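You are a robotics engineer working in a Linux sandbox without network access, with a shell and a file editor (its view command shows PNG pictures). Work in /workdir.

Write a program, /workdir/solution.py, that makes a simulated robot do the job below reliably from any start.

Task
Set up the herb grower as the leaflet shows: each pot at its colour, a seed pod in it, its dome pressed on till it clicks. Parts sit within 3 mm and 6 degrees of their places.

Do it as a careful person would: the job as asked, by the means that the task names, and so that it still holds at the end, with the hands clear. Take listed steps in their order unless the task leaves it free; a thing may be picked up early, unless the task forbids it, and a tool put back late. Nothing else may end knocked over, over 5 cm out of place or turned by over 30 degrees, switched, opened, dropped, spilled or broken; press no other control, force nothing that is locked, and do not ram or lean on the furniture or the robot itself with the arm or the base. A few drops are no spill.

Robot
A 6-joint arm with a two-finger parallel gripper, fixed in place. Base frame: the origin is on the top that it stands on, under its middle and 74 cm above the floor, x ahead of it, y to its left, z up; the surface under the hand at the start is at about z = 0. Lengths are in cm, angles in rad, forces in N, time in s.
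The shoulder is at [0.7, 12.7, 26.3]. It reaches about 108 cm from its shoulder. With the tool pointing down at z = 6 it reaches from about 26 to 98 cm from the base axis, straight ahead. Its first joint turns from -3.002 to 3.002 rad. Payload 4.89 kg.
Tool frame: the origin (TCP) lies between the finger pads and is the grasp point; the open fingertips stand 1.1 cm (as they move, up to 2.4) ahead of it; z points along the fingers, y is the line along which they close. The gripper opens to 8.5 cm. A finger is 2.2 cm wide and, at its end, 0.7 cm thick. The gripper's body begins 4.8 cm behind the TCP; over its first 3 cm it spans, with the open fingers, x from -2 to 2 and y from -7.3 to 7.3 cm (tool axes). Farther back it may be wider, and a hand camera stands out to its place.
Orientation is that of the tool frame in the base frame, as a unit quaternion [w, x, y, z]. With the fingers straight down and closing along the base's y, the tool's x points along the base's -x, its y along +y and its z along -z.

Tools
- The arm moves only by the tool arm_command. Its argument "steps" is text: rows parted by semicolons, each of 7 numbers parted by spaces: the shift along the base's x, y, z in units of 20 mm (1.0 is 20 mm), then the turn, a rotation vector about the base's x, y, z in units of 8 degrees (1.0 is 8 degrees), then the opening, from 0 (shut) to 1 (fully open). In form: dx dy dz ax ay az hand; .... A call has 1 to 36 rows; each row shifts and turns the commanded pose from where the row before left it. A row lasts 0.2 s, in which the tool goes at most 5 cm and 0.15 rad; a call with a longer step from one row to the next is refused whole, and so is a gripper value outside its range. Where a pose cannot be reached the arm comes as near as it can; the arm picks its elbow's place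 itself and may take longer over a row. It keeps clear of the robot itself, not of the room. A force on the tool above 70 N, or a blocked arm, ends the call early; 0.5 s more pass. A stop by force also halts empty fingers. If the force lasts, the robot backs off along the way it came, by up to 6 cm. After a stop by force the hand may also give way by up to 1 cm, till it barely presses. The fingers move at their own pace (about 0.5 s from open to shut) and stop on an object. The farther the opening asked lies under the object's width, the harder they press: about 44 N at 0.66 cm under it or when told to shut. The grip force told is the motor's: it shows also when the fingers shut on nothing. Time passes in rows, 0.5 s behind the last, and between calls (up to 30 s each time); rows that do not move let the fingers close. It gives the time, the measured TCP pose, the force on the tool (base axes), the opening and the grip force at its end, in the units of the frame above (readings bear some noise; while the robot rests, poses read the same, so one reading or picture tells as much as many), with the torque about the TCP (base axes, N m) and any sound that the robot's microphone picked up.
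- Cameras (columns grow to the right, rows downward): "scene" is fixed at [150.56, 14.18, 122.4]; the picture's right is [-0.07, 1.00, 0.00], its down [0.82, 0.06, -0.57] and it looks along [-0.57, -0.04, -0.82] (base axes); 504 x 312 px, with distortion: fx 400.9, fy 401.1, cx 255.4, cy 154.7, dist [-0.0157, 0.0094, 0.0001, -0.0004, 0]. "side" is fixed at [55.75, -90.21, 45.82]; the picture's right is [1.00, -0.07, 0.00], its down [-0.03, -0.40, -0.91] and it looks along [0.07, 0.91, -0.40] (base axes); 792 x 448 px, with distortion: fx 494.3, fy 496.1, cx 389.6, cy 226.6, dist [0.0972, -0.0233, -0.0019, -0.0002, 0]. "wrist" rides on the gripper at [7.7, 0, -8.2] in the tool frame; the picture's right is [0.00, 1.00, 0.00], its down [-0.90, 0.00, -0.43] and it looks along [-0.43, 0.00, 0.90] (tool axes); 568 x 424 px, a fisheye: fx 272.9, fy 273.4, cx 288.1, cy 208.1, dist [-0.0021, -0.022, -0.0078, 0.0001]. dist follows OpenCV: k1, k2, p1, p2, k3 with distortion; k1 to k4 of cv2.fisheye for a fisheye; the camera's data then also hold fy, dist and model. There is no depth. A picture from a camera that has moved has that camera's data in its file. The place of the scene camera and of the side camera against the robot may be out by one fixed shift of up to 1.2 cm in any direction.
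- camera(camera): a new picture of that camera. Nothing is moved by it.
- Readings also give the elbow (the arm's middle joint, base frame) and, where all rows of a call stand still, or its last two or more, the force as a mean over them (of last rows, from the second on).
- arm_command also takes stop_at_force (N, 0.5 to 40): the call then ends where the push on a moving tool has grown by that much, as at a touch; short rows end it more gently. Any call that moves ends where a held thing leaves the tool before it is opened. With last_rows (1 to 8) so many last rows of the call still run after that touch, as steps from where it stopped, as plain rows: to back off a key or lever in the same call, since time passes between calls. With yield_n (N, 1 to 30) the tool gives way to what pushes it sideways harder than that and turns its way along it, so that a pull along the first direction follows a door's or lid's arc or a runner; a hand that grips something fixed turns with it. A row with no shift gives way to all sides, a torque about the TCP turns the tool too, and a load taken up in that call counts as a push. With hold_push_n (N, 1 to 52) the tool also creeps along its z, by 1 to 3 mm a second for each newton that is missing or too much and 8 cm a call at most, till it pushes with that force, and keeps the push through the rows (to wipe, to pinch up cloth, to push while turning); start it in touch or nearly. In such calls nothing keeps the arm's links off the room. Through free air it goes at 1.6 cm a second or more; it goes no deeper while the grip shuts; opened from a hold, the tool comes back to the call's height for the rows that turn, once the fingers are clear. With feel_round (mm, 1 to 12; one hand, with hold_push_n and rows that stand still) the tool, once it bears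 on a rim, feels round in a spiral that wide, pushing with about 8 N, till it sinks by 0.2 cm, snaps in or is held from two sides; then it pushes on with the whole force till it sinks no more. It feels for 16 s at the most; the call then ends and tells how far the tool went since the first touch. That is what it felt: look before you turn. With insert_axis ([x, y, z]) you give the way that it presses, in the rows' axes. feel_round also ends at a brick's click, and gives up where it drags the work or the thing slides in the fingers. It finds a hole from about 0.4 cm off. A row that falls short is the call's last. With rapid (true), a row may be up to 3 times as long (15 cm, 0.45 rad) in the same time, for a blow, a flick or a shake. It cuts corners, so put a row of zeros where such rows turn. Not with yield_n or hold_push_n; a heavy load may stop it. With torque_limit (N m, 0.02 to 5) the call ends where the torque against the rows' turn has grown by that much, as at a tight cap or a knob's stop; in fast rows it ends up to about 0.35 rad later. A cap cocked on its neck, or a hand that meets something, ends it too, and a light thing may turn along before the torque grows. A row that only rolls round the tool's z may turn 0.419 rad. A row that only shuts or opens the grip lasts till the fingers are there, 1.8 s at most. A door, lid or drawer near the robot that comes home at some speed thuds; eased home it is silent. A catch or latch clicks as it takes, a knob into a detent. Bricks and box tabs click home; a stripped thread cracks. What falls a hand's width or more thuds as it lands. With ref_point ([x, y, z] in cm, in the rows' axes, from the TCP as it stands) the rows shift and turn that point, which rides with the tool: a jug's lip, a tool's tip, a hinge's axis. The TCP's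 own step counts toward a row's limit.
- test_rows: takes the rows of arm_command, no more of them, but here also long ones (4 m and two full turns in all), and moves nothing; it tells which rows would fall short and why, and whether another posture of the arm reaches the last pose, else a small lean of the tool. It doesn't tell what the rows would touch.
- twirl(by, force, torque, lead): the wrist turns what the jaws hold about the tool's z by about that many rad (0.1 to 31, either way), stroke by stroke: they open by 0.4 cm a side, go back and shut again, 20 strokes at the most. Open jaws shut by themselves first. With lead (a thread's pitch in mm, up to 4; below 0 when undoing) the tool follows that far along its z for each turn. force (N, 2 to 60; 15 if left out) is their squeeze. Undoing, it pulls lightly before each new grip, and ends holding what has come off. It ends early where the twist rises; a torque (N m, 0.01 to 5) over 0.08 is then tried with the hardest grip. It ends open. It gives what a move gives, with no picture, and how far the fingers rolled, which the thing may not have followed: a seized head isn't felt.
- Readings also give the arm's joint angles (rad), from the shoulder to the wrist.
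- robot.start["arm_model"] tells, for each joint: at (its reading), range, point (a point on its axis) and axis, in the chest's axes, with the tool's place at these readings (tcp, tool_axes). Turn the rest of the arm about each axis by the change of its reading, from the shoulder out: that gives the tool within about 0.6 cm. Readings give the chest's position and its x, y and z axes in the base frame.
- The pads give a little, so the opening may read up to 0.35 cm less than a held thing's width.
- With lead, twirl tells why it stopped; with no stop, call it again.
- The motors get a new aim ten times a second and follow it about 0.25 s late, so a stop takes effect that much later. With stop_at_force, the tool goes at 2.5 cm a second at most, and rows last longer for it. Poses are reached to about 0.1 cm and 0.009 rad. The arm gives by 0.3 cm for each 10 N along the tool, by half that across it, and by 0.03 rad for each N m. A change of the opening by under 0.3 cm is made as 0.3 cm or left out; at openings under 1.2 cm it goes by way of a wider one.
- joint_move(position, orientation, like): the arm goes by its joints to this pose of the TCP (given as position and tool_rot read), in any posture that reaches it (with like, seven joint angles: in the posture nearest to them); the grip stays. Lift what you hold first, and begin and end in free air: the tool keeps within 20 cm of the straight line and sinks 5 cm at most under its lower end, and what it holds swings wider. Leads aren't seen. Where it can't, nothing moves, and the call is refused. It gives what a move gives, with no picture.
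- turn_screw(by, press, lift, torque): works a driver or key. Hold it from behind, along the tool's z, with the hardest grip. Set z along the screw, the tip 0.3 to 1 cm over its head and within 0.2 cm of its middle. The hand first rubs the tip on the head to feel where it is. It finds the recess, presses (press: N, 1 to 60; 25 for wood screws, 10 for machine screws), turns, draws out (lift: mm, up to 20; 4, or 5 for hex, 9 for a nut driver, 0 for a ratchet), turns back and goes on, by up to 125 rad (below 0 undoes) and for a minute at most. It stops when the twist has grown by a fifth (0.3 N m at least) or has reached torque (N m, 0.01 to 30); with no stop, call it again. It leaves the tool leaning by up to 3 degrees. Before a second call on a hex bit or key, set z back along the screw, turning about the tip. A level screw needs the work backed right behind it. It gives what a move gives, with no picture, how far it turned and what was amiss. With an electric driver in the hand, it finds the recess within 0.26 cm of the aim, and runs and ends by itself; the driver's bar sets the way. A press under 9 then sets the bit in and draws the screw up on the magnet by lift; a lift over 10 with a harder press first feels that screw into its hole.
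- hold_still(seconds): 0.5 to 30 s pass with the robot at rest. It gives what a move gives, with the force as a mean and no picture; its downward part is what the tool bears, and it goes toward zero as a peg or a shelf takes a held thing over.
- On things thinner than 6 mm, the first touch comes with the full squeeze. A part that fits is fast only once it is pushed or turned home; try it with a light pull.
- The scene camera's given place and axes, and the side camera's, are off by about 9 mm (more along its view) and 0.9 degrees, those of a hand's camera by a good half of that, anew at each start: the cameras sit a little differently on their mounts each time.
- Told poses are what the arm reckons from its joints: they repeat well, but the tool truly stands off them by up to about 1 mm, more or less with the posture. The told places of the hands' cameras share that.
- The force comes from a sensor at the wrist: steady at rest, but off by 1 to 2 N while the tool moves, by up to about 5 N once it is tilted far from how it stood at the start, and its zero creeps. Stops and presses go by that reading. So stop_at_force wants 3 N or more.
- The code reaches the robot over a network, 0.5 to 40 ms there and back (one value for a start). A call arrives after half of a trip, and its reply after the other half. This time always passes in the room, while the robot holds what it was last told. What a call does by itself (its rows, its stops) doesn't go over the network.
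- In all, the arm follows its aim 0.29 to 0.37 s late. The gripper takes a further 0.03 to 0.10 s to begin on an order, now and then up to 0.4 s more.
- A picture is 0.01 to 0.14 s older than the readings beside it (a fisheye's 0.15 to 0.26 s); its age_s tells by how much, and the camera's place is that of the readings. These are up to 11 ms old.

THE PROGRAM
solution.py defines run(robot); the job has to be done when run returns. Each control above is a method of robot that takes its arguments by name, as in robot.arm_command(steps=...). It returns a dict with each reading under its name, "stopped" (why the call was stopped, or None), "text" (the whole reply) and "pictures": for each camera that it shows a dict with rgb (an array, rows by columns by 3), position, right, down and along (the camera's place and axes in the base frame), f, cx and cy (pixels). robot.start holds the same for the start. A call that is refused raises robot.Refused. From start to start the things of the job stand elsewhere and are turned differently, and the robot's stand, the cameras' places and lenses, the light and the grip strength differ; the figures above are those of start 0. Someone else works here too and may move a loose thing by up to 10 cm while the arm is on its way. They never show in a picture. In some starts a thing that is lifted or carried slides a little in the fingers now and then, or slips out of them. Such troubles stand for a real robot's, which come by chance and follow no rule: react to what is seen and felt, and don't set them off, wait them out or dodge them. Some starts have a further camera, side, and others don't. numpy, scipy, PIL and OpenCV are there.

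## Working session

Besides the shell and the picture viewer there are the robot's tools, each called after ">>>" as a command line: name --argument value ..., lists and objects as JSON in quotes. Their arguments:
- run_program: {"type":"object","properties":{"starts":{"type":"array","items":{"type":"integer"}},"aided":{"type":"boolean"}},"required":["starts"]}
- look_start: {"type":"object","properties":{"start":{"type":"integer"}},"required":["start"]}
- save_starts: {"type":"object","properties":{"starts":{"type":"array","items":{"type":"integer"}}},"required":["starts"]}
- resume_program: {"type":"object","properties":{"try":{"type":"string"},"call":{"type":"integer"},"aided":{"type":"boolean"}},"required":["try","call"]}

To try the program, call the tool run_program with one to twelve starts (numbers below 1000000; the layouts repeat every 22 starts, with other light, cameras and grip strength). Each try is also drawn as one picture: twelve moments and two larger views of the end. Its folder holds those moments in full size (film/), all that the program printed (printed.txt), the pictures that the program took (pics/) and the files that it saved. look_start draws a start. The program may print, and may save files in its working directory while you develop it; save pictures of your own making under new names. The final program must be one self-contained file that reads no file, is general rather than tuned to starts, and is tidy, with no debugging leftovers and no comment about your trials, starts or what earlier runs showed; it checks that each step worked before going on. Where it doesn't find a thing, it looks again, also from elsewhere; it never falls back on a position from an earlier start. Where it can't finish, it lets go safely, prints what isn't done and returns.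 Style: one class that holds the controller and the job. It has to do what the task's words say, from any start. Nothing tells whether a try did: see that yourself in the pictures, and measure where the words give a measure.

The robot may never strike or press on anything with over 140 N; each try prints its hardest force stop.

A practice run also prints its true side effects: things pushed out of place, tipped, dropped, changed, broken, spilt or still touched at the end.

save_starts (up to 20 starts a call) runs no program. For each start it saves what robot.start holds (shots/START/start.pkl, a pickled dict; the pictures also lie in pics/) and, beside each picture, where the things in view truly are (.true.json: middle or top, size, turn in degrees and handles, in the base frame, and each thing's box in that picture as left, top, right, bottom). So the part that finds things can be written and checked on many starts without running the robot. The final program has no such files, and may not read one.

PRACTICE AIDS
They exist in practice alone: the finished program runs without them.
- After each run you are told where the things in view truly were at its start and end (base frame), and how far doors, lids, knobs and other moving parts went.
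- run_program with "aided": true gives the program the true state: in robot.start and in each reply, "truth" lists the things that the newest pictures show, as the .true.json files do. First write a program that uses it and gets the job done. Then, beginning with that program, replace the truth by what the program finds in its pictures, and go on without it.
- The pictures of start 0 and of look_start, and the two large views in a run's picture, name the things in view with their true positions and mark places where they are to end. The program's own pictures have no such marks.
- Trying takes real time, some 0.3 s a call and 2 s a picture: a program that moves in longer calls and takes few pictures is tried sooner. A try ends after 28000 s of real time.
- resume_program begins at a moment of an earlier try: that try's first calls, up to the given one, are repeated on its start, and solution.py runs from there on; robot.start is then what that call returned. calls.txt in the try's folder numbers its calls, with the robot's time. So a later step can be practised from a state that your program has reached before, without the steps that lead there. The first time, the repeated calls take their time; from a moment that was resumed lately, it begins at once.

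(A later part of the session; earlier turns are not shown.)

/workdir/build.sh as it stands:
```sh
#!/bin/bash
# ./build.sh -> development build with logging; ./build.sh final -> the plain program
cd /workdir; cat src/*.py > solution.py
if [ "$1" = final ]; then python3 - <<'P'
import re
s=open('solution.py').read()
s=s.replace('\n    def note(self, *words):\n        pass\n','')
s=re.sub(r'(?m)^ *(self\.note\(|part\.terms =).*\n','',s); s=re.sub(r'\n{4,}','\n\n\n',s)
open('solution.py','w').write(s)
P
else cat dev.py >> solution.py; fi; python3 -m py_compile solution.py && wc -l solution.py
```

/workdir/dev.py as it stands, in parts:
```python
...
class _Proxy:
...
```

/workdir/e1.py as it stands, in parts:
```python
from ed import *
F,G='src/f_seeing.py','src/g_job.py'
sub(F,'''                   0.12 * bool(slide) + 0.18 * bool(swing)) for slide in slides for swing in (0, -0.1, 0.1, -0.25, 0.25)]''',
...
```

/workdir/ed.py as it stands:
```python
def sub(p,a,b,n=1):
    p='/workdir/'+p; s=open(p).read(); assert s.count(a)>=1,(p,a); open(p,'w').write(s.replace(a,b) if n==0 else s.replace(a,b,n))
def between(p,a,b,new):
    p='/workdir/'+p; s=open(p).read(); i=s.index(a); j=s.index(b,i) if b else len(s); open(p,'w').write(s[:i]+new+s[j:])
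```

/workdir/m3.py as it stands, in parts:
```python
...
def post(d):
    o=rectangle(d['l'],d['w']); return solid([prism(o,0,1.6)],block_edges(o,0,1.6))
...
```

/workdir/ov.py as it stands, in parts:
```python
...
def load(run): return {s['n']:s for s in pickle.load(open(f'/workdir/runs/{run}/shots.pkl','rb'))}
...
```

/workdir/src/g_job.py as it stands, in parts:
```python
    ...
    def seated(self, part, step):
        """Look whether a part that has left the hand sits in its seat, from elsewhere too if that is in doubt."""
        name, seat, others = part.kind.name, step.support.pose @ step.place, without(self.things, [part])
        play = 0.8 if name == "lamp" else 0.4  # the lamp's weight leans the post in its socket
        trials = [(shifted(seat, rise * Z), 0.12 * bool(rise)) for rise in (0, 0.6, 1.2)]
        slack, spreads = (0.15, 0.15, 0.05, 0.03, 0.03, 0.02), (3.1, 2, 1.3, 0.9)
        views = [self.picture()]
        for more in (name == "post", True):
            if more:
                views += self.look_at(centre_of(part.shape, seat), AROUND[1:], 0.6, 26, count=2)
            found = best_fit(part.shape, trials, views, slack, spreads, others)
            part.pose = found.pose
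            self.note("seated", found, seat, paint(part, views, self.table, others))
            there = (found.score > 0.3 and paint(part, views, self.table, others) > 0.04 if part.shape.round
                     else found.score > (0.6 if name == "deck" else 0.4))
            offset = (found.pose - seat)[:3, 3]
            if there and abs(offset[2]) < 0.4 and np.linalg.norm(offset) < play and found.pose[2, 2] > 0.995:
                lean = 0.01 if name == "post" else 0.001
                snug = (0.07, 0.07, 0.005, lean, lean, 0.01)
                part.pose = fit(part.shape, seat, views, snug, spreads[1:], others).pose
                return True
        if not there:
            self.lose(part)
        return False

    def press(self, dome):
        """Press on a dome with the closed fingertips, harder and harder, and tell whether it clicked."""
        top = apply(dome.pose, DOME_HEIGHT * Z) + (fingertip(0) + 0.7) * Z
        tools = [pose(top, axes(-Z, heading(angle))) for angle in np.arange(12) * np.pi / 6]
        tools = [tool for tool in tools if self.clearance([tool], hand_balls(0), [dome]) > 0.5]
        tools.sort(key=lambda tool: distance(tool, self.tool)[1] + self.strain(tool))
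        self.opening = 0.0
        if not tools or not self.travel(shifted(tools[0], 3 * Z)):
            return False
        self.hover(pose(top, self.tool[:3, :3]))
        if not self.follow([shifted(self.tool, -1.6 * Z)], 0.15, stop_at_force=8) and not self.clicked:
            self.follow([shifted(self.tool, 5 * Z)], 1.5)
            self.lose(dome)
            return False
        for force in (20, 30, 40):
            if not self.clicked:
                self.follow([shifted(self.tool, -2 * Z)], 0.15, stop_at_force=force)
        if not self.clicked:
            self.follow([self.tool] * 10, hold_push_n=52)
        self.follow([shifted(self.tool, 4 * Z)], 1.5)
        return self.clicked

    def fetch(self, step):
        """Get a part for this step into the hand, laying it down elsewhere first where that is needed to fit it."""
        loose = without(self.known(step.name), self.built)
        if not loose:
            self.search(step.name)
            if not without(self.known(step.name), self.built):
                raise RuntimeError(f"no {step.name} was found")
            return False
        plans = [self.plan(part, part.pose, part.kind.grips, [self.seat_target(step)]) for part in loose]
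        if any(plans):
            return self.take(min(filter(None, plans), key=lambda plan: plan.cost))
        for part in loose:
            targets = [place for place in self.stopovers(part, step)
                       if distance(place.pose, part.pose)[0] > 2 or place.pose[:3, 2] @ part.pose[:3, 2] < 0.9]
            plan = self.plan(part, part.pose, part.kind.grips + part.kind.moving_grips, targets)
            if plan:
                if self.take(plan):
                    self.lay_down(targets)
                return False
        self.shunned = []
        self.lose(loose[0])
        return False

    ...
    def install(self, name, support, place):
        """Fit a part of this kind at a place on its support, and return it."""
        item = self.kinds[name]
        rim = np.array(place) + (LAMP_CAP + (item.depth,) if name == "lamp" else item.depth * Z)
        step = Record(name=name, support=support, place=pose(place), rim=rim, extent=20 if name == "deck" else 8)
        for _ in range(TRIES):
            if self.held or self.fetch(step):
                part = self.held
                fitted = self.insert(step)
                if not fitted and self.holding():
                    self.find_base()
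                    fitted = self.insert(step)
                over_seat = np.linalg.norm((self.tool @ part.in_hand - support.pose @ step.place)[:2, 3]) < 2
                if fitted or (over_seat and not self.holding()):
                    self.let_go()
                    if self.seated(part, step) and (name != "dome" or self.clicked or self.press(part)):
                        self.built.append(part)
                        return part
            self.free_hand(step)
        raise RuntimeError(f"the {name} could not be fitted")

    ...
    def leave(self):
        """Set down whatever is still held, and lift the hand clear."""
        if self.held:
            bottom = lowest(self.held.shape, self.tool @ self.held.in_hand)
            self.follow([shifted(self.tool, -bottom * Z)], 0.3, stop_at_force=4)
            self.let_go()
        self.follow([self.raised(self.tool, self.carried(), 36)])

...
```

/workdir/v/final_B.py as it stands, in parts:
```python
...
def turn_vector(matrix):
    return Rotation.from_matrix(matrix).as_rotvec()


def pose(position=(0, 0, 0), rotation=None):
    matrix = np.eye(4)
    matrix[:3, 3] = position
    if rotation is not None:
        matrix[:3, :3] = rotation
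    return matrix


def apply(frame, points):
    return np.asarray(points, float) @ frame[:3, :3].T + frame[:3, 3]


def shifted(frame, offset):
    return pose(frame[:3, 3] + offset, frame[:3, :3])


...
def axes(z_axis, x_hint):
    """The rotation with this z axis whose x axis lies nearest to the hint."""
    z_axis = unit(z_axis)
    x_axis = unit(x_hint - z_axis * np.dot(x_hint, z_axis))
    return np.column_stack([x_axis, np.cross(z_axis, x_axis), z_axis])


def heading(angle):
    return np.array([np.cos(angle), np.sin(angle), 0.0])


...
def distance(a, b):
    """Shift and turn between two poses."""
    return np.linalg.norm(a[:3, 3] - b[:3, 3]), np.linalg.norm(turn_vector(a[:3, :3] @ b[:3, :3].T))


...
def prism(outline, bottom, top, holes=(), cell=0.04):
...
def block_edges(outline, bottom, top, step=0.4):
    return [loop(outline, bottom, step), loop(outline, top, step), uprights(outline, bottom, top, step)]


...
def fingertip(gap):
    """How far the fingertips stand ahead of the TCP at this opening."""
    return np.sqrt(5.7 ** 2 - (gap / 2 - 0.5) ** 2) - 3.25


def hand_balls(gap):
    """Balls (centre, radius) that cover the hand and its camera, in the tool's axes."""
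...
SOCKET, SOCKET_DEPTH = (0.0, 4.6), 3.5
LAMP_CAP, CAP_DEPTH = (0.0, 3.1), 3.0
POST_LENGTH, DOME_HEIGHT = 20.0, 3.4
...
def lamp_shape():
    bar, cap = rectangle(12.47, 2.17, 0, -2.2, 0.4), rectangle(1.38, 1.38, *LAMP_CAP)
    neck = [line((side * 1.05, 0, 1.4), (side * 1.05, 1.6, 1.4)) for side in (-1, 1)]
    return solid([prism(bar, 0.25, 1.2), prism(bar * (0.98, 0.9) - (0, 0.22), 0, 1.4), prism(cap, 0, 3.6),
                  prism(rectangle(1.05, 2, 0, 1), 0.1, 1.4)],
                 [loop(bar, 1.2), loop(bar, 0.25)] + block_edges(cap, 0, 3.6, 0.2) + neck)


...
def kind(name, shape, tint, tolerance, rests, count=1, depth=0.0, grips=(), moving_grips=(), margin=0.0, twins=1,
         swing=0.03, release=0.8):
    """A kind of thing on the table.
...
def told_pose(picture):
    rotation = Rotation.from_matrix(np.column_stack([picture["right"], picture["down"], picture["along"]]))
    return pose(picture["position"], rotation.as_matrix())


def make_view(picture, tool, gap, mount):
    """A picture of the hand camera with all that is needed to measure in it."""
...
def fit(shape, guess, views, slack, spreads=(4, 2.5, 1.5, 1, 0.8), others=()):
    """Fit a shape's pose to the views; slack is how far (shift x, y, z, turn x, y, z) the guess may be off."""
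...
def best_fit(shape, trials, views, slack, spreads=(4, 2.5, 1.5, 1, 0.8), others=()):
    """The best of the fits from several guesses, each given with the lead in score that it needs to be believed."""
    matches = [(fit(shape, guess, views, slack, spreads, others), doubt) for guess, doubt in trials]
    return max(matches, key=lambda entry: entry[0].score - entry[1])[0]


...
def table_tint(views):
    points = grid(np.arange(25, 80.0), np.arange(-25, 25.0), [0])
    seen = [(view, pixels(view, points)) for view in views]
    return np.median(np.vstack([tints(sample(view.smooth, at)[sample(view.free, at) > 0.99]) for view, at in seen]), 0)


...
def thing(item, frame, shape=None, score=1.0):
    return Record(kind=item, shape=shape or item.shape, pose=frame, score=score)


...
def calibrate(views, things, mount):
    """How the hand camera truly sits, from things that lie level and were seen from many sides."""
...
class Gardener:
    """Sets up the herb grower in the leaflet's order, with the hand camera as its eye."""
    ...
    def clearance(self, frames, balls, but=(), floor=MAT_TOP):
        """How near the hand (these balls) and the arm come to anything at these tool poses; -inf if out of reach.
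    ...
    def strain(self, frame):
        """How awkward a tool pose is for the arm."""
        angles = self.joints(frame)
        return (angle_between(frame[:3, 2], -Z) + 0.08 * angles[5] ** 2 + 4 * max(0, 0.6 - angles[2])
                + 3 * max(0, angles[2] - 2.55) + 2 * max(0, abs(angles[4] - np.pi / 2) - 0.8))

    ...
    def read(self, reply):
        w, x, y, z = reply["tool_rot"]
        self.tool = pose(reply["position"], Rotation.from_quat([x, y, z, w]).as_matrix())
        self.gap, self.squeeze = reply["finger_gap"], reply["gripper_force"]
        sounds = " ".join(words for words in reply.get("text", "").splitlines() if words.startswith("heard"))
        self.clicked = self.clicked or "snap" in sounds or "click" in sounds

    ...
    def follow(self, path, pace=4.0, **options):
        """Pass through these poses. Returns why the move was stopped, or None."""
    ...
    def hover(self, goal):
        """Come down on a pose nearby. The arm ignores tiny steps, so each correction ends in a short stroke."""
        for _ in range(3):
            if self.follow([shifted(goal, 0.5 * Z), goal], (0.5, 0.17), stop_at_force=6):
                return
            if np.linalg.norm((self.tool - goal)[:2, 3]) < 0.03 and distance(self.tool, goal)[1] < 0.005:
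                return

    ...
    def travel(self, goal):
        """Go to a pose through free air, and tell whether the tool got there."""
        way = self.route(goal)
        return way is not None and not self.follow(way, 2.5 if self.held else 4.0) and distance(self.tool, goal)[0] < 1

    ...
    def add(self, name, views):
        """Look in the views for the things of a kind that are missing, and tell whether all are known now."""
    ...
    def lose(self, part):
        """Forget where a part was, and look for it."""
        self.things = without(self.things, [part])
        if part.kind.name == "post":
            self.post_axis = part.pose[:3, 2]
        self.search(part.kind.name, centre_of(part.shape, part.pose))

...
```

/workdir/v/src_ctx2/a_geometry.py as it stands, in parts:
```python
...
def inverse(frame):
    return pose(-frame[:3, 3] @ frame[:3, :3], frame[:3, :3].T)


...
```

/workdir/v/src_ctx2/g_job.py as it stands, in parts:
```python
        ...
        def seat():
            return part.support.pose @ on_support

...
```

View /workdir/v/l499.png

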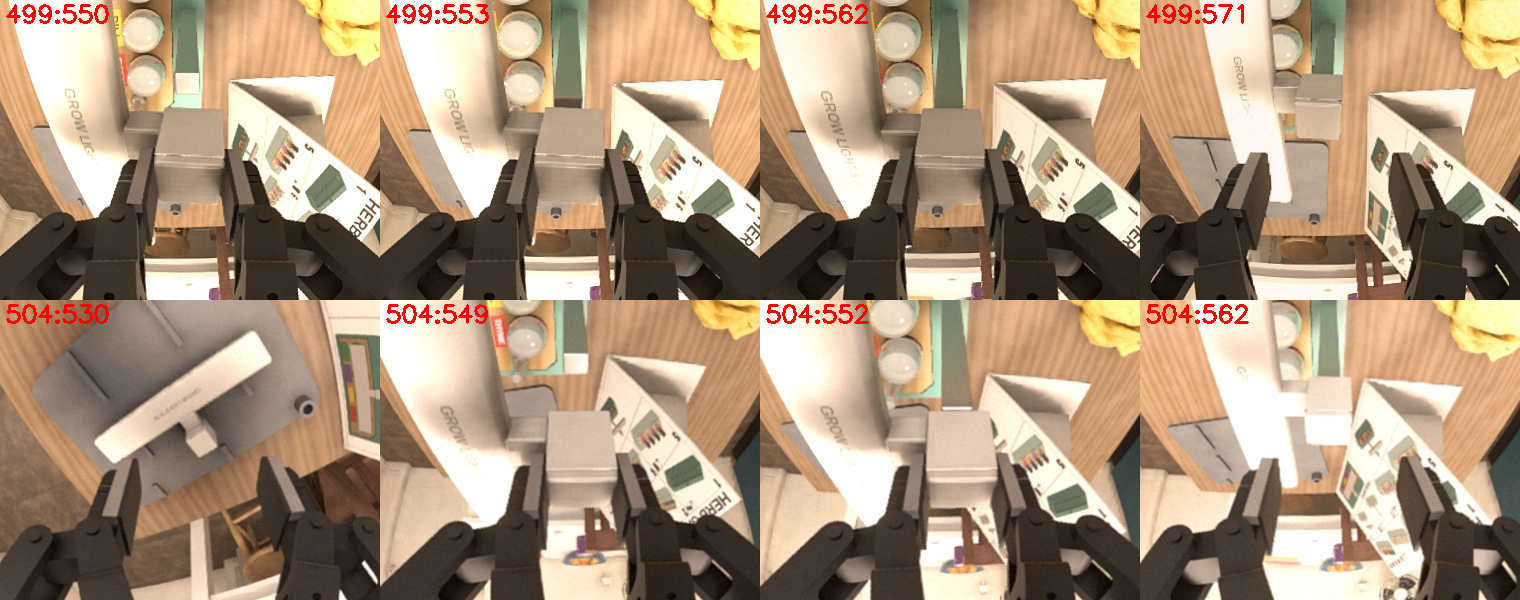

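```bash
cd /workdir && cp -r src v/src_B && python3 - <<'P'
from ed import *
sub('src/g_job.py','''                part.pose = fit(part.shape, seat, views, snug, spreads[1:], others).pose
''','''                part.pose, part.proud = fit(part.shape, seat, views, snug, spreads[1:], others).pose, offset[2]
''')
between('src/g_job.py','    def press(self, dome):','    def fetch(self, step):','''    def touch(self, part, point):
        """Bring the closed fingertips down on this point of a part, and tell whether they met it."""
        top = apply(part.pose, point) + (fingertip(0) + 0.7) * Z
        tools = [pose(top, axes(-Z, heading(angle))) for angle in np.arange(12) * np.pi / 6]
        tools = [tool for tool in tools if self.clearance([tool], hand_balls(0), [part]) > 0.5]
        tools.sort(key=lambda tool: distance(tool, self.tool)[1] + self.strain(tool))
        self.opening = 0.0
        if not tools or not self.travel(shifted(tools[0], 3 * Z)):
            return False
        self.hover(pose(top, self.tool[:3, :3]))
        if self.follow([shifted(self.tool, -1.6 * Z)], 0.15, stop_at_force=8) or self.clicked:
            return True
        self.follow([shifted(self.tool, 5 * Z)], 1.5)
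        self.lose(part)
        return False

    def press(self, dome):
        """Press on a dome, harder and harder, and tell whether it clicked."""
        if not self.touch(dome, DOME_HEIGHT * Z):
            return False
        for force in (20, 30, 40):
            if not self.clicked:
                self.follow([shifted(self.tool, -2 * Z)], 0.15, stop_at_force=force)
        if not self.clicked:
            self.follow([self.tool] * 10, hold_push_n=52)
        self.follow([shifted(self.tool, 4 * Z)], 1.5)
        return self.clicked

    def make_fast(self, part, step):
        """Press a dome home, or a lamp whose cap has jammed short of its seat. Tell whether the part is home now."""
        if part.kind.name == "dome":
            return self.clicked or self.press(part)
        if part.kind.name != "lamp" or part.proud < 0.1:
            return True
        if not self.touch(part, np.array([*LAMP_CAP, CAP_HEIGHT])):
            return False
        self.follow([shifted(self.tool, -1.5 * Z)], 0.15, stop_at_force=12)
        self.follow([shifted(self.tool, 6 * Z)], 1.0)
        return self.seated(part, step) and part.proud < 0.25

''')
sub('src/g_job.py','''and (name != "dome" or self.clicked or self.press(part)):''','''and self.make_fast(part, step):''')
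sub('src/b_parts.py','LAMP_CAP, CAP_DEPTH = (0.0, 3.1), 3.0','LAMP_CAP, CAP_DEPTH, CAP_HEIGHT = (0.0, 3.1), 3.0, 3.6')
sub('src/b_parts.py','prism(cap, 0, 3.6),','prism(cap, 0, CAP_HEIGHT),')
sub('src/b_parts.py','block_edges(cap, 0, 3.6, 0.2)','block_edges(cap, 0, CAP_HEIGHT, 0.2)')
P
diff -r v/src_B src | head -120; sed -n '/^def told_pose/,/^def hidden_by/p' src/*.py; sed -n '/^def thing/,/^def obstacle/p' src/*.py
cat > mk499.py <<'P'
"""experiment: resume 029_start499 just after the lamp was let go"""
import glob,json,pickle,base64,zlib,cv2
src=''.join(open(f).read() for f in sorted(glob.glob('src/*.py')))
exec(src)
st=pickle.load(open('shots/15/start.pkl','rb')); st={k:v for k,v in st.items() if k not in('truth','text')}
g=Gardener(Record(start=st))
fs=sorted(glob.glob('runs/029_start499/pics/*wrist.json'),key=lambda f:int(f.split('/')[-1].split('_')[0]))
def V(f,gap,mount):
    d=json.load(open(f)); d['rgb']=cv2.imread(f[:-4]+'png')[...,::-1]
    return make_view(d,told_pose(d)@inverse(g.camera_in_tool),gap,mount)
print([f.split('/')[-1] for f in fs[:15]])
fs=[f for f in fs if not f.split('/')[-1].startswith('000')]
views=[V(f,8.5,np.eye(4)) for f in fs[:13]]
g.table=table_tint(views[:10]); print(g.add('base',views[:10]),g.add('deck',views[:10]))
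g.mount=calibrate(views,g.things,g.mount); B=g.things[0].pose; print(B[:3,3])
w=dict(st['pictures']['wrist']); w['rgb']=None; st['pictures']={'wrist':w}
blob=base64.b64encode(zlib.compress(pickle.dumps((st,g.mount,g.table,B)))).decode()
open('solution.py','w').write(src+open('dev.py').read()+f'''
def run(robot):
    import base64,zlib
    st,mount,table,B=pickle.loads(zlib.decompress(base64.b64decode("{blob}")))
    p=_Proxy(robot); now=p.start; p.start=st
    g=Gardener(p); g.mount,g.table=mount,table; g.read(now); g.opening=g.gap
    K=g.kinds; g.base=thing(K['base'],B); post=thing(K['post'],B@pose((*SOCKET,3.5)))
    step=Record(name='lamp',support=post,place=pose((0,-3.1,17)))
    lamp=thing(K['lamp'],post.pose@step.place); g.things=[g.base,post,lamp]; g.built=[g.base,post]
    print('seated',g.seated(lamp,step),'proud',lamp.proud)
    print('fast',g.make_fast(lamp,step),'proud',lamp.proud)
    g.leave()
''')
P
python3 mk499.py
```

```text
diff -r v/src_B/b_parts.py src/b_parts.py
38c38
< LAMP_CAP, CAP_DEPTH = (0.0, 3.1), 3.0
---
> LAMP_CAP, CAP_DEPTH, CAP_HEIGHT = (0.0, 3.1), 3.0, 3.6
64c64
<     return solid([prism(bar, 0.25, 1.2), prism(bar * (0.98, 0.9) - (0, 0.22), 0, 1.4), prism(cap, 0, 3.6),
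---
>     return solid([prism(bar, 0.25, 1.2), prism(bar * (0.98, 0.9) - (0, 0.22), 0, 1.4), prism(cap, 0, CAP_HEIGHT),
66c66
<                  [loop(bar, 1.2), loop(bar, 0.25)] + block_edges(cap, 0, 3.6, 0.2) + neck)
---
>                  [loop(bar, 1.2), loop(bar, 0.25)] + block_edges(cap, 0, CAP_HEIGHT, 0.2) + neck)
diff -r v/src_B/g_job.py src/g_job.py
227c227
<                 part.pose = fit(part.shape, seat, views, snug, spreads[1:], others).pose
---
>                 part.pose, part.proud = fit(part.shape, seat, views, snug, spreads[1:], others).pose, offset[2]
233,235c233,235
<     def press(self, dome):
<         """Press on a dome with the closed fingertips, harder and harder, and tell whether it clicked."""
<         top = apply(dome.pose, DOME_HEIGHT * Z) + (fingertip(0) + 0.7) * Z
---
>     def touch(self, part, point):
>         """Bring the closed fingertips down on this point of a part, and tell whether they met it."""
>         top = apply(part.pose, point) + (fingertip(0) + 0.7) * Z
237c237
<         tools = [tool for tool in tools if self.clearance([tool], hand_balls(0), [dome]) > 0.5]
---
>         tools = [tool for tool in tools if self.clearance([tool], hand_balls(0), [part]) > 0.5]
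243,245c243,251
<         if not self.follow([shifted(self.tool, -1.6 * Z)], 0.15, stop_at_force=8) and not self.clicked:
<             self.follow([shifted(self.tool, 5 * Z)], 1.5)
<             self.lose(dome)
---
>         if self.follow([shifted(self.tool, -1.6 * Z)], 0.15, stop_at_force=8) or self.clicked:
>             return True
>         self.follow([shifted(self.tool, 5 * Z)], 1.5)
>         self.lose(part)
>         return False
> 
>     def press(self, dome):
>         """Press on a dome, harder and harder, and tell whether it clicked."""
>         if not self.touch(dome, DOME_HEIGHT * Z):
254a261,272
>     def make_fast(self, part, step):
>         """Press a dome home, or a lamp whose cap has jammed short of its seat. Tell whether the part is home now."""
>         if part.kind.name == "dome":
>             return self.clicked or self.press(part)
>         if part.kind.name != "lamp" or part.proud < 0.1:
>             return True
>         if not self.touch(part, np.array([*LAMP_CAP, CAP_HEIGHT])):
>             return False
>         self.follow([shifted(self.tool, -1.5 * Z)], 0.15, stop_at_force=12)
>         self.follow([shifted(self.tool, 6 * Z)], 1.0)
>         return self.seated(part, step) and part.proud < 0.25
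> 
303c321
<                     if self.seated(part, step) and (name != "dome" or self.clicked or self.press(part)):
---
>                     if self.seated(part, step) and self.make_fast(part, step):
def told_pose(picture):
    rotation = Rotation.from_matrix(np.column_stack([picture["right"], picture["down"], picture["along"]]))
    return pose(picture["position"], rotation.as_matrix())


def make_view(picture, tool, gap, mount):
    """A picture of the hand camera with all that is needed to measure in it."""
    told = told_pose(picture)
    view = Record(rgb=np.ascontiguousarray(picture["rgb"]), told=told, eye=told @ mount, tool=tool, gap=gap,
                  focal=np.array([picture["f"], picture["fy"]]), centre=np.array([picture["cx"], picture["cy"]]),
                  dist=np.asarray(picture["dist"], float))
    view.smooth = cv2.GaussianBlur(view.rgb.astype(np.float32), (0, 0), 0.7)
    view.slopes = [cv2.Scharr(view.smooth, cv2.CV_32F, 1 - k, k) / 32 for k in range(2)]
    view.free = free_area(view, 3)
    return view


# ---------------------------------------------------------------- fitting shapes to the edges in pictures

SIGHT_STEPS = np.array([0.12, 0.25, 0.4, 0.6, 0.85, 1.15, 1.5, 2, 2.6, 3.3, 4, 4.8, 5.6, 6.5, 7.5, 8.5, 10, 12])


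def hidden_by(shape, frame, points, eye, depth):
def thing(item, frame, shape=None, score=1.0):
    return Record(kind=item, shape=shape or item.shape, pose=frame, score=score)


def obstacle(name, shape, frame, margin):
['000_wrist.json', '004_wrist.json', '008_wrist.json', '011_wrist.json', '015_wrist.json', '018_wrist.json', '022_wrist.json', '025_wrist.json', '029_wrist.json', '033_wrist.json', '036_wrist.json', '040_wrist.json', '044_wrist.json', '047_wrist.json', '051_wrist.json']
True True
[ 5.39445174e+01  4.83614004e+00 -1.25362634e-03]
```

>>> resume_program --try "029_start499" --call 521 --aided true

```text
start 499: the program ran to its end; ended at 978 s after 3 calls; force stops 0; side effects: none; picture: runs/030_start499/film.png
truly, at the start (base frame, cm): herb grower base middle [54.1, 4.8, 3.5], turned 41.0 degrees; bamboo deck middle [82.4, 14.2, 2.0], turned 131.0 degrees; water gauge middle [88.4, 37.3, 5.4], turned -139.0 degrees; green net pot middle [44.6, -19.1, 3.4], turned -135.0 degrees; peat seed pod middle [35.4, -25.0, 3.5], turned -58.0 degrees; purple net pot middle [53.9, -17.0, 2.6], turned -27.0 degrees; peat seed pod middle [59.0, -38.8, 2.7], turned -94.0 degrees; yellow net pot middle [38.9, -13.4, 3.4], turned -135.0 degrees; peat seed pod middle [32.9, -19.4, 3.5], turned -135.0 degrees; red net pot middle [50.2, -24.7, 3.4], turned -135.0 degrees; peat seed pod middle [42.9, -33.9, 3.5], turned 11.0 degrees; lamp post middle [100.5, 23.3, 2.4], turned 41.0 degrees; grow lamp middle [91.1, 21.8, 3.4], turned -49.0 degrees; seedling dome middle [32.5, -31.1, 2.5], turned -135.0 degrees; seedling dome middle [42.9, -45.7, 2.5], turned 75.0 degrees; seedling dome middle [26.9, -25.5, 2.5], turned -135.0 degrees
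truly, at the end (base frame, cm): herb grower base middle [54.1, 4.8, 3.5], turned 41.0 degrees; bamboo deck middle [55.1, 3.6, 6.6], turned 41.0 degrees; water gauge middle [64.8, 11.1, 6.6], turned -172.0 degrees; green net pot middle [46.7, -2.7, 6.0], turned -108.0 degrees; peat seed pod middle [55.6, 5.1, 6.5], turned -5.0 degrees; purple net pot middle [51.2, 1.3, 6.0], turned -24.0 degrees; peat seed pod middle [46.8, -2.7, 6.5], turned -75.0 degrees; yellow net pot middle [55.6, 5.2, 6.0], turned -109.0 degrees; peat seed pod middle [60.1, 9.2, 6.5], turned -78.0 degrees; red net pot middle [60.2, 9.2, 6.0], turned -93.0 degrees; peat seed pod middle [51.0, 1.3, 6.5], turned 54.0 degrees; lamp post middle [51.1, 8.0, 13.5], turned 41.0 degrees; grow lamp middle [53.3, 5.6, 22.4], turned 42.0 degrees; seedling dome middle [55.6, 5.2, 9.0], turned -108.0 degrees; seedling dome middle [46.7, -2.7, 9.0], turned 131.0 degrees; seedling dome middle [60.2, 9.2, 9.0], turned -117.0 degrees
seated True proud 0.015833109325022576
fast True proud 0.015833109325022576
```

```bash
cd /workdir; cat runs/030_start499/log.txt | cut -c1-250; cat > t57.py <<'P'
import sys
exec(open('mk499.py').read().split("w=dict(st['pictures']")[0].replace("shots/15","shots/%d"%(int(sys.argv[1])%22)).replace('029_start499','029_start'+sys.argv[1]).replace("print([f.split('/')[-1] for f in fs[:15]])","").replace("print(g.add('base',views[:10]),g.add('deck',views[:10]))","g.add('base',views[:10]),g.add('deck',views[:10])").replace("; print(B[:3,3])",""))
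K=g.kinds; post=thing(K['post'],B@pose((*SOCKET,3.5))); seat=post.pose@pose((0,-3.1,17)); v=V(fs[-1],5.4,g.mount)
out=sys.argv[1]
for zs in (0.05,0.3):
    f=best_fit(K['lamp'].shape,[(shifted(seat,r*Z),0.12*bool(r)) for r in (0,.6,1.2)],[v],(0.15,0.15,zs,0.03,0.03,0.02),(3.1,2,1.3,0.9),[thing(K['base'],B),post])
    L=inverse(seat)@f.pose; out+=' | zs %.2f score %.2f origin %s cap %s rot %s'%(zs,f.score,L[:3,3].round(2),(apply(L,np.array([0,3.1,3.6]))-(0,3.1,3.6)).round(2),np.degrees(turn_vector(L[:3,:3])).round(1))
print(out)
P
for s in 499 484 486 488 490 492 501 504; do OMP_NUM_THREADS=1 python3 t57.py $s & done; wait
```

```text
 976.9 c2   note seated fit0.60<53.22 5.74 20.52 tilt1.4 yaw41.9> <52.97 5.95 20.50 tilt0.0 yaw41.5> 0.29
 976.9 c2    seated lamp<53.00 5.95 20.50 tilt0.0 yaw41.2> lamp -> True TRUE[53.3, 5.6, 22.4] y42.0 t4 err[-0.33 0.40 -0.10]
 978.1 c3     . 2  [49.64 7.28 38.24] F [0.70 0.30 -0.70] gap 5.36 0.00 
490 | zs 0.05 score 0.56 origin [ 0.05 -0.22  0.01] cap [ 0.04 -0.33  0.1 ] rot [1.7 0.1 0.2] | zs 0.30 score 0.59 origin [ 0.02 -0.23 -0.  ] cap [-0.07 -0.33  0.08] rot [ 1.6 -0.9  0.6]
488 | zs 0.05 score 0.58 origin [-0.1  -0.24 -0.03] cap [-0.17 -0.4   0.1 ] rot [ 2.5 -1.   0.3] | zs 0.30 score 0.68 origin [ 0.04 -0.3  -0.18] cap [-0.   -0.44 -0.06] rot [ 2.3 -0.6  0.2]
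499 | zs 0.05 score 0.60 origin [ 0.03 -0.34  0.01] cap [ 0.05 -0.41  0.07] rot [1.1 0.8 0.4] | zs 0.30 score 0.61 origin [-0.03 -0.31  0.11] cap [-0.03 -0.41  0.2 ] rot [1.6 0.4 0.5]
504 | zs 0.05 score 0.44 origin [-0.02 -0.19  0.01] cap [ 0.01 -0.21  0.02] rot [ 0.3  0.2 -0.4] | zs 0.30 score 0.42 origin [-0.02 -0.22 -0.02] cap [ 0.   -0.27  0.03] rot [ 0.8  0.1 -0.3]
486 | zs 0.05 score 0.67 origin [ 0.07 -0.29 -0.03] cap [ 0.02 -0.47  0.12] rot [ 2.8 -0.6  0.2] | zs 0.30 score 0.69 origin [ 0.08 -0.31 -0.1 ] cap [ 0.06 -0.48  0.04] rot [ 2.6 -0.3  0.1]
484 | zs 0.05 score 0.50 origin [-0.02 -0.2  -0.04] cap [-0.11 -0.31  0.05] rot [ 1.7 -0.8  0.7] | zs 0.30 score 0.52 origin [ 0.   -0.21 -0.08] cap [-0.09 -0.3  -0.  ] rot [ 1.4 -0.8  0.8]
501 | zs 0.05 score 0.61 origin [-0.   -0.18  0.01] cap [ 0.06 -0.24  0.06] rot [ 0.9  0.6 -0.4] | zs 0.30 score 0.60 origin [-0.01 -0.12  0.09] cap [ 0.07 -0.19  0.15] rot [ 1.   0.8 -0.5]
492 | zs 0.05 score 0.56 origin [ 0.01 -0.29 -0.  ] cap [-0.03 -0.39  0.09] rot [ 1.7 -0.5  0.2] | zs 0.30 score 0.57 origin [ 0.02 -0.3  -0.03] cap [-0.01 -0.39  0.06] rot [ 1.5 -0.4  0.2]
```

```bash
cd /workdir && python3 - <<'P'
from ed import *
sub('src/g_job.py','part.pose, part.proud = fit(part.shape, seat, views, snug, spreads[1:], others).pose, offset[2]','part.pose = fit(part.shape, seat, views, snug, spreads[1:], others).pose')
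between('src/g_job.py','    def make_fast(self, part, step):','    def fetch(self, step):','''    def make_fast(self, part, step):
        """Press a dome home, or the lamp's cap, which can jam short of its seat. Tell whether the part is home now."""
        if part.kind.name == "dome":
            return self.clicked or self.press(part)
        if part.kind.name != "lamp":
            return True
        if not self.touch(part, np.array([*LAMP_CAP, CAP_HEIGHT])):
            return False
        self.follow([shifted(self.tool, -1.5 * Z)], 0.15, stop_at_force=12)
        self.follow([shifted(self.tool, 1.5 * Z), shifted(self.tool, 6 * Z)], (0.3, 1.5))
        return self.seated(part, step)

''')
sub('mk499.py',",'proud',lamp.proud",'',0)
P
python3 mk499.py
```

```text
['000_wrist.json', '004_wrist.json', '008_wrist.json', '011_wrist.json', '015_wrist.json', '018_wrist.json', '022_wrist.json', '025_wrist.json', '029_wrist.json', '033_wrist.json', '036_wrist.json', '040_wrist.json', '044_wrist.json', '047_wrist.json', '051_wrist.json']
True True
[ 5.39445174e+01  4.83614004e+00 -1.25362634e-03]
```

>>> resume_program --try "029_start499" --call 521 --aided true

```text
start 499: the program ran to its end; ended at 992 s after 12 calls; force stops 0; side effects: none; picture: runs/031_start499/film.png
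truly, at the start (base frame, cm): herb grower base middle [54.1, 4.8, 3.5], turned 41.0 degrees; bamboo deck middle [82.4, 14.2, 2.0], turned 131.0 degrees; water gauge middle [88.4, 37.3, 5.4], turned -139.0 degrees; green net pot middle [44.6, -19.1, 3.4], turned -135.0 degrees; peat seed pod middle [35.4, -25.0, 3.5], turned -58.0 degrees; purple net pot middle [53.9, -17.0, 2.6], turned -27.0 degrees; peat seed pod middle [59.0, -38.8, 2.7], turned -94.0 degrees; yellow net pot middle [38.9, -13.4, 3.4], turned -135.0 degrees; peat seed pod middle [32.9, -19.4, 3.5], turned -135.0 degrees; red net pot middle [50.2, -24.7, 3.4], turned -135.0 degrees; peat seed pod middle [42.9, -33.9, 3.5], turned 11.0 degrees; lamp post middle [100.5, 23.3, 2.4], turned 41.0 degrees; grow lamp middle [91.1, 21.8, 3.4], turned -49.0 degrees; seedling dome middle [32.5, -31.1, 2.5], turned -135.0 degrees; seedling dome middle [42.9, -45.7, 2.5], turned 75.0 degrees; seedling dome middle [26.9, -25.5, 2.5], turned -135.0 degrees
truly, at the end (base frame, cm): herb grower base middle [54.1, 4.8, 3.5], turned 41.0 degrees; bamboo deck middle [55.1, 3.6, 6.6], turned 41.0 degrees; water gauge middle [64.8, 11.1, 6.6], turned -172.0 degrees; green net pot middle [46.7, -2.7, 6.0], turned -108.0 degrees; peat seed pod middle [55.6, 5.1, 6.5], turned -5.0 degrees; purple net pot middle [51.2, 1.3, 6.0], turned -24.0 degrees; peat seed pod middle [46.8, -2.7, 6.5], turned -75.0 degrees; yellow net pot middle [55.6, 5.2, 6.0], turned -109.0 degrees; peat seed pod middle [60.1, 9.2, 6.5], turned -78.0 degrees; red net pot middle [60.2, 9.2, 6.0], turned -93.0 degrees; peat seed pod middle [51.0, 1.3, 6.5], turned 54.0 degrees; lamp post middle [51.1, 8.1, 13.5], turned 41.0 degrees; grow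 lamp middle [53.3, 5.6, 22.2], turned 41.0 degrees; seedling dome middle [55.6, 5.2, 9.0], turned -108.0 degrees; seedling dome middle [46.7, -2.7, 9.0], turned 131.0 degrees; seedling dome middle [60.2, 9.2, 9.0], turned -117.0 degrees
seated True
fast True
```

```bash
cd /workdir; cut -c1-200 runs/031_start499/log.txt
```

```text
 976.9 c2   note seated fit0.61<53.22 5.74 20.52 tilt1.4 yaw41.9> <52.97 5.95 20.50 tilt0.0 yaw41.5> 0.30
 976.9 c2    seated lamp<53.00 5.94 20.50 tilt0.0 yaw41.3> lamp -> True TRUE[53.3, 5.6, 22.4] y42.0 t4 err[-0.33 0.38 -0.10]
 978.3 c3     . 3  [51.00 8.25 30.31] F [0.60 -0.70 0.30] gap 0.00 35.20 
 978.3 c3    travel <50.96 8.27 30.23 tilt180.0 yaw-150.0> -> True 
 980.7 c4     . 9 {'stop_at_force': 6} [50.92 8.25 27.18] F [0.80 0.60 0.00] gap 0.00 34.80 
 982.4 c5     . 5 {'stop_at_force': 6} [51.04 8.27 27.18] F [1.30 0.40 0.00] gap 0.00 34.40 
 984.0 c6     . 5 {'stop_at_force': 6} [50.89 8.25 27.27] F [0.50 -0.20 -0.60] gap 0.00 34.70 
 986.4 c7     . 11 {'stop_at_force': 8} [50.95 8.26 26.55] F [0.00 0.00 2.00] gap 0.00 33.90 stopped in row 9: the force on the tool changed by as much as was asked; the commanded pose now lies on the
 988.0 c8     . 10 {'stop_at_force': 12} [50.95 8.26 26.55] F [0.20 0.10 2.00] gap 0.00 34.10 stopped in row 6: the force on the tool changed by as much as was asked; the commanded pose now lies on th
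 990.2 c9     . 8  [50.90 8.27 32.47] F [0.20 0.40 -0.70] gap 0.00 34.60 
 991.3 c11   note seated fit0.67<53.16 5.77 20.48 tilt2.4 yaw41.8> <52.97 5.95 20.50 tilt0.0 yaw41.5> 0.38
 991.3 c11    seated lamp<53.01 5.91 20.50 tilt0.0 yaw41.6> lamp -> True TRUE[53.3, 5.6, 22.2] y41.0 t3 err[-0.32 0.35 0.10]
 992.4 c12     . 2  [50.86 8.28 38.44] F [0.50 -0.30 -1.10] gap 0.00 35.10 
```

```bash
cd /workdir && ./build.sh final && cp solution.py v/final_C.py && diff v/final_B.py solution.py; awk 'length>120' solution.py | wc -l; grep -nE "note\(|truth|pickle|open\(" solution.py; md5sum solution.py
```

```text
1720 solution.py
250c250
< LAMP_CAP, CAP_DEPTH = (0.0, 3.1), 3.0
---
> LAMP_CAP, CAP_DEPTH, CAP_HEIGHT = (0.0, 3.1), 3.0, 3.6
276c276
<     return solid([prism(bar, 0.25, 1.2), prism(bar * (0.98, 0.9) - (0, 0.22), 0, 1.4), prism(cap, 0, 3.6),
---
>     return solid([prism(bar, 0.25, 1.2), prism(bar * (0.98, 0.9) - (0, 0.22), 0, 1.4), prism(cap, 0, CAP_HEIGHT),
278c278
<                  [loop(bar, 1.2), loop(bar, 0.25)] + block_edges(cap, 0, 3.6, 0.2) + neck)
---
>                  [loop(bar, 1.2), loop(bar, 0.25)] + block_edges(cap, 0, CAP_HEIGHT, 0.2) + neck)
1589,1591c1589,1591
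<     def press(self, dome):
<         """Press on a dome with the closed fingertips, harder and harder, and tell whether it clicked."""
<         top = apply(dome.pose, DOME_HEIGHT * Z) + (fingertip(0) + 0.7) * Z
---
>     def touch(self, part, point):
>         """Bring the closed fingertips down on this point of a part, and tell whether they met it."""
>         top = apply(part.pose, point) + (fingertip(0) + 0.7) * Z
1593c1593
<         tools = [tool for tool in tools if self.clearance([tool], hand_balls(0), [dome]) > 0.5]
---
>         tools = [tool for tool in tools if self.clearance([tool], hand_balls(0), [part]) > 0.5]
1599,1601c1599,1607
<         if not self.follow([shifted(self.tool, -1.6 * Z)], 0.15, stop_at_force=8) and not self.clicked:
<             self.follow([shifted(self.tool, 5 * Z)], 1.5)
<             self.lose(dome)
---
>         if self.follow([shifted(self.tool, -1.6 * Z)], 0.15, stop_at_force=8) or self.clicked:
>             return True
>         self.follow([shifted(self.tool, 5 * Z)], 1.5)
>         self.lose(part)
>         return False
> 
>     def press(self, dome):
>         """Press on a dome, harder and harder, and tell whether it clicked."""
>         if not self.touch(dome, DOME_HEIGHT * Z):
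1610a1617,1628
>     def make_fast(self, part, step):
>         """Press a dome home, or the lamp's cap, which can jam short of its seat. Tell whether the part is home now."""
>         if part.kind.name == "dome":
>             return self.clicked or self.press(part)
>         if part.kind.name != "lamp":
>             return True
>         if not self.touch(part, np.array([*LAMP_CAP, CAP_HEIGHT])):
>             return False
>         self.follow([shifted(self.tool, -1.5 * Z)], 0.15, stop_at_force=12)
>         self.follow([shifted(self.tool, 1.5 * Z), shifted(self.tool, 6 * Z)], (0.3, 1.5))
>         return self.seated(part, step)
> 
1659c1677
<                     if self.seated(part, step) and (name != "dome" or self.clicked or self.press(part)):
---
>                     if self.seated(part, step) and self.make_fast(part, step):
0
810d44d0f71dc2085bbc1b9f98eb0c82  solution.py
```

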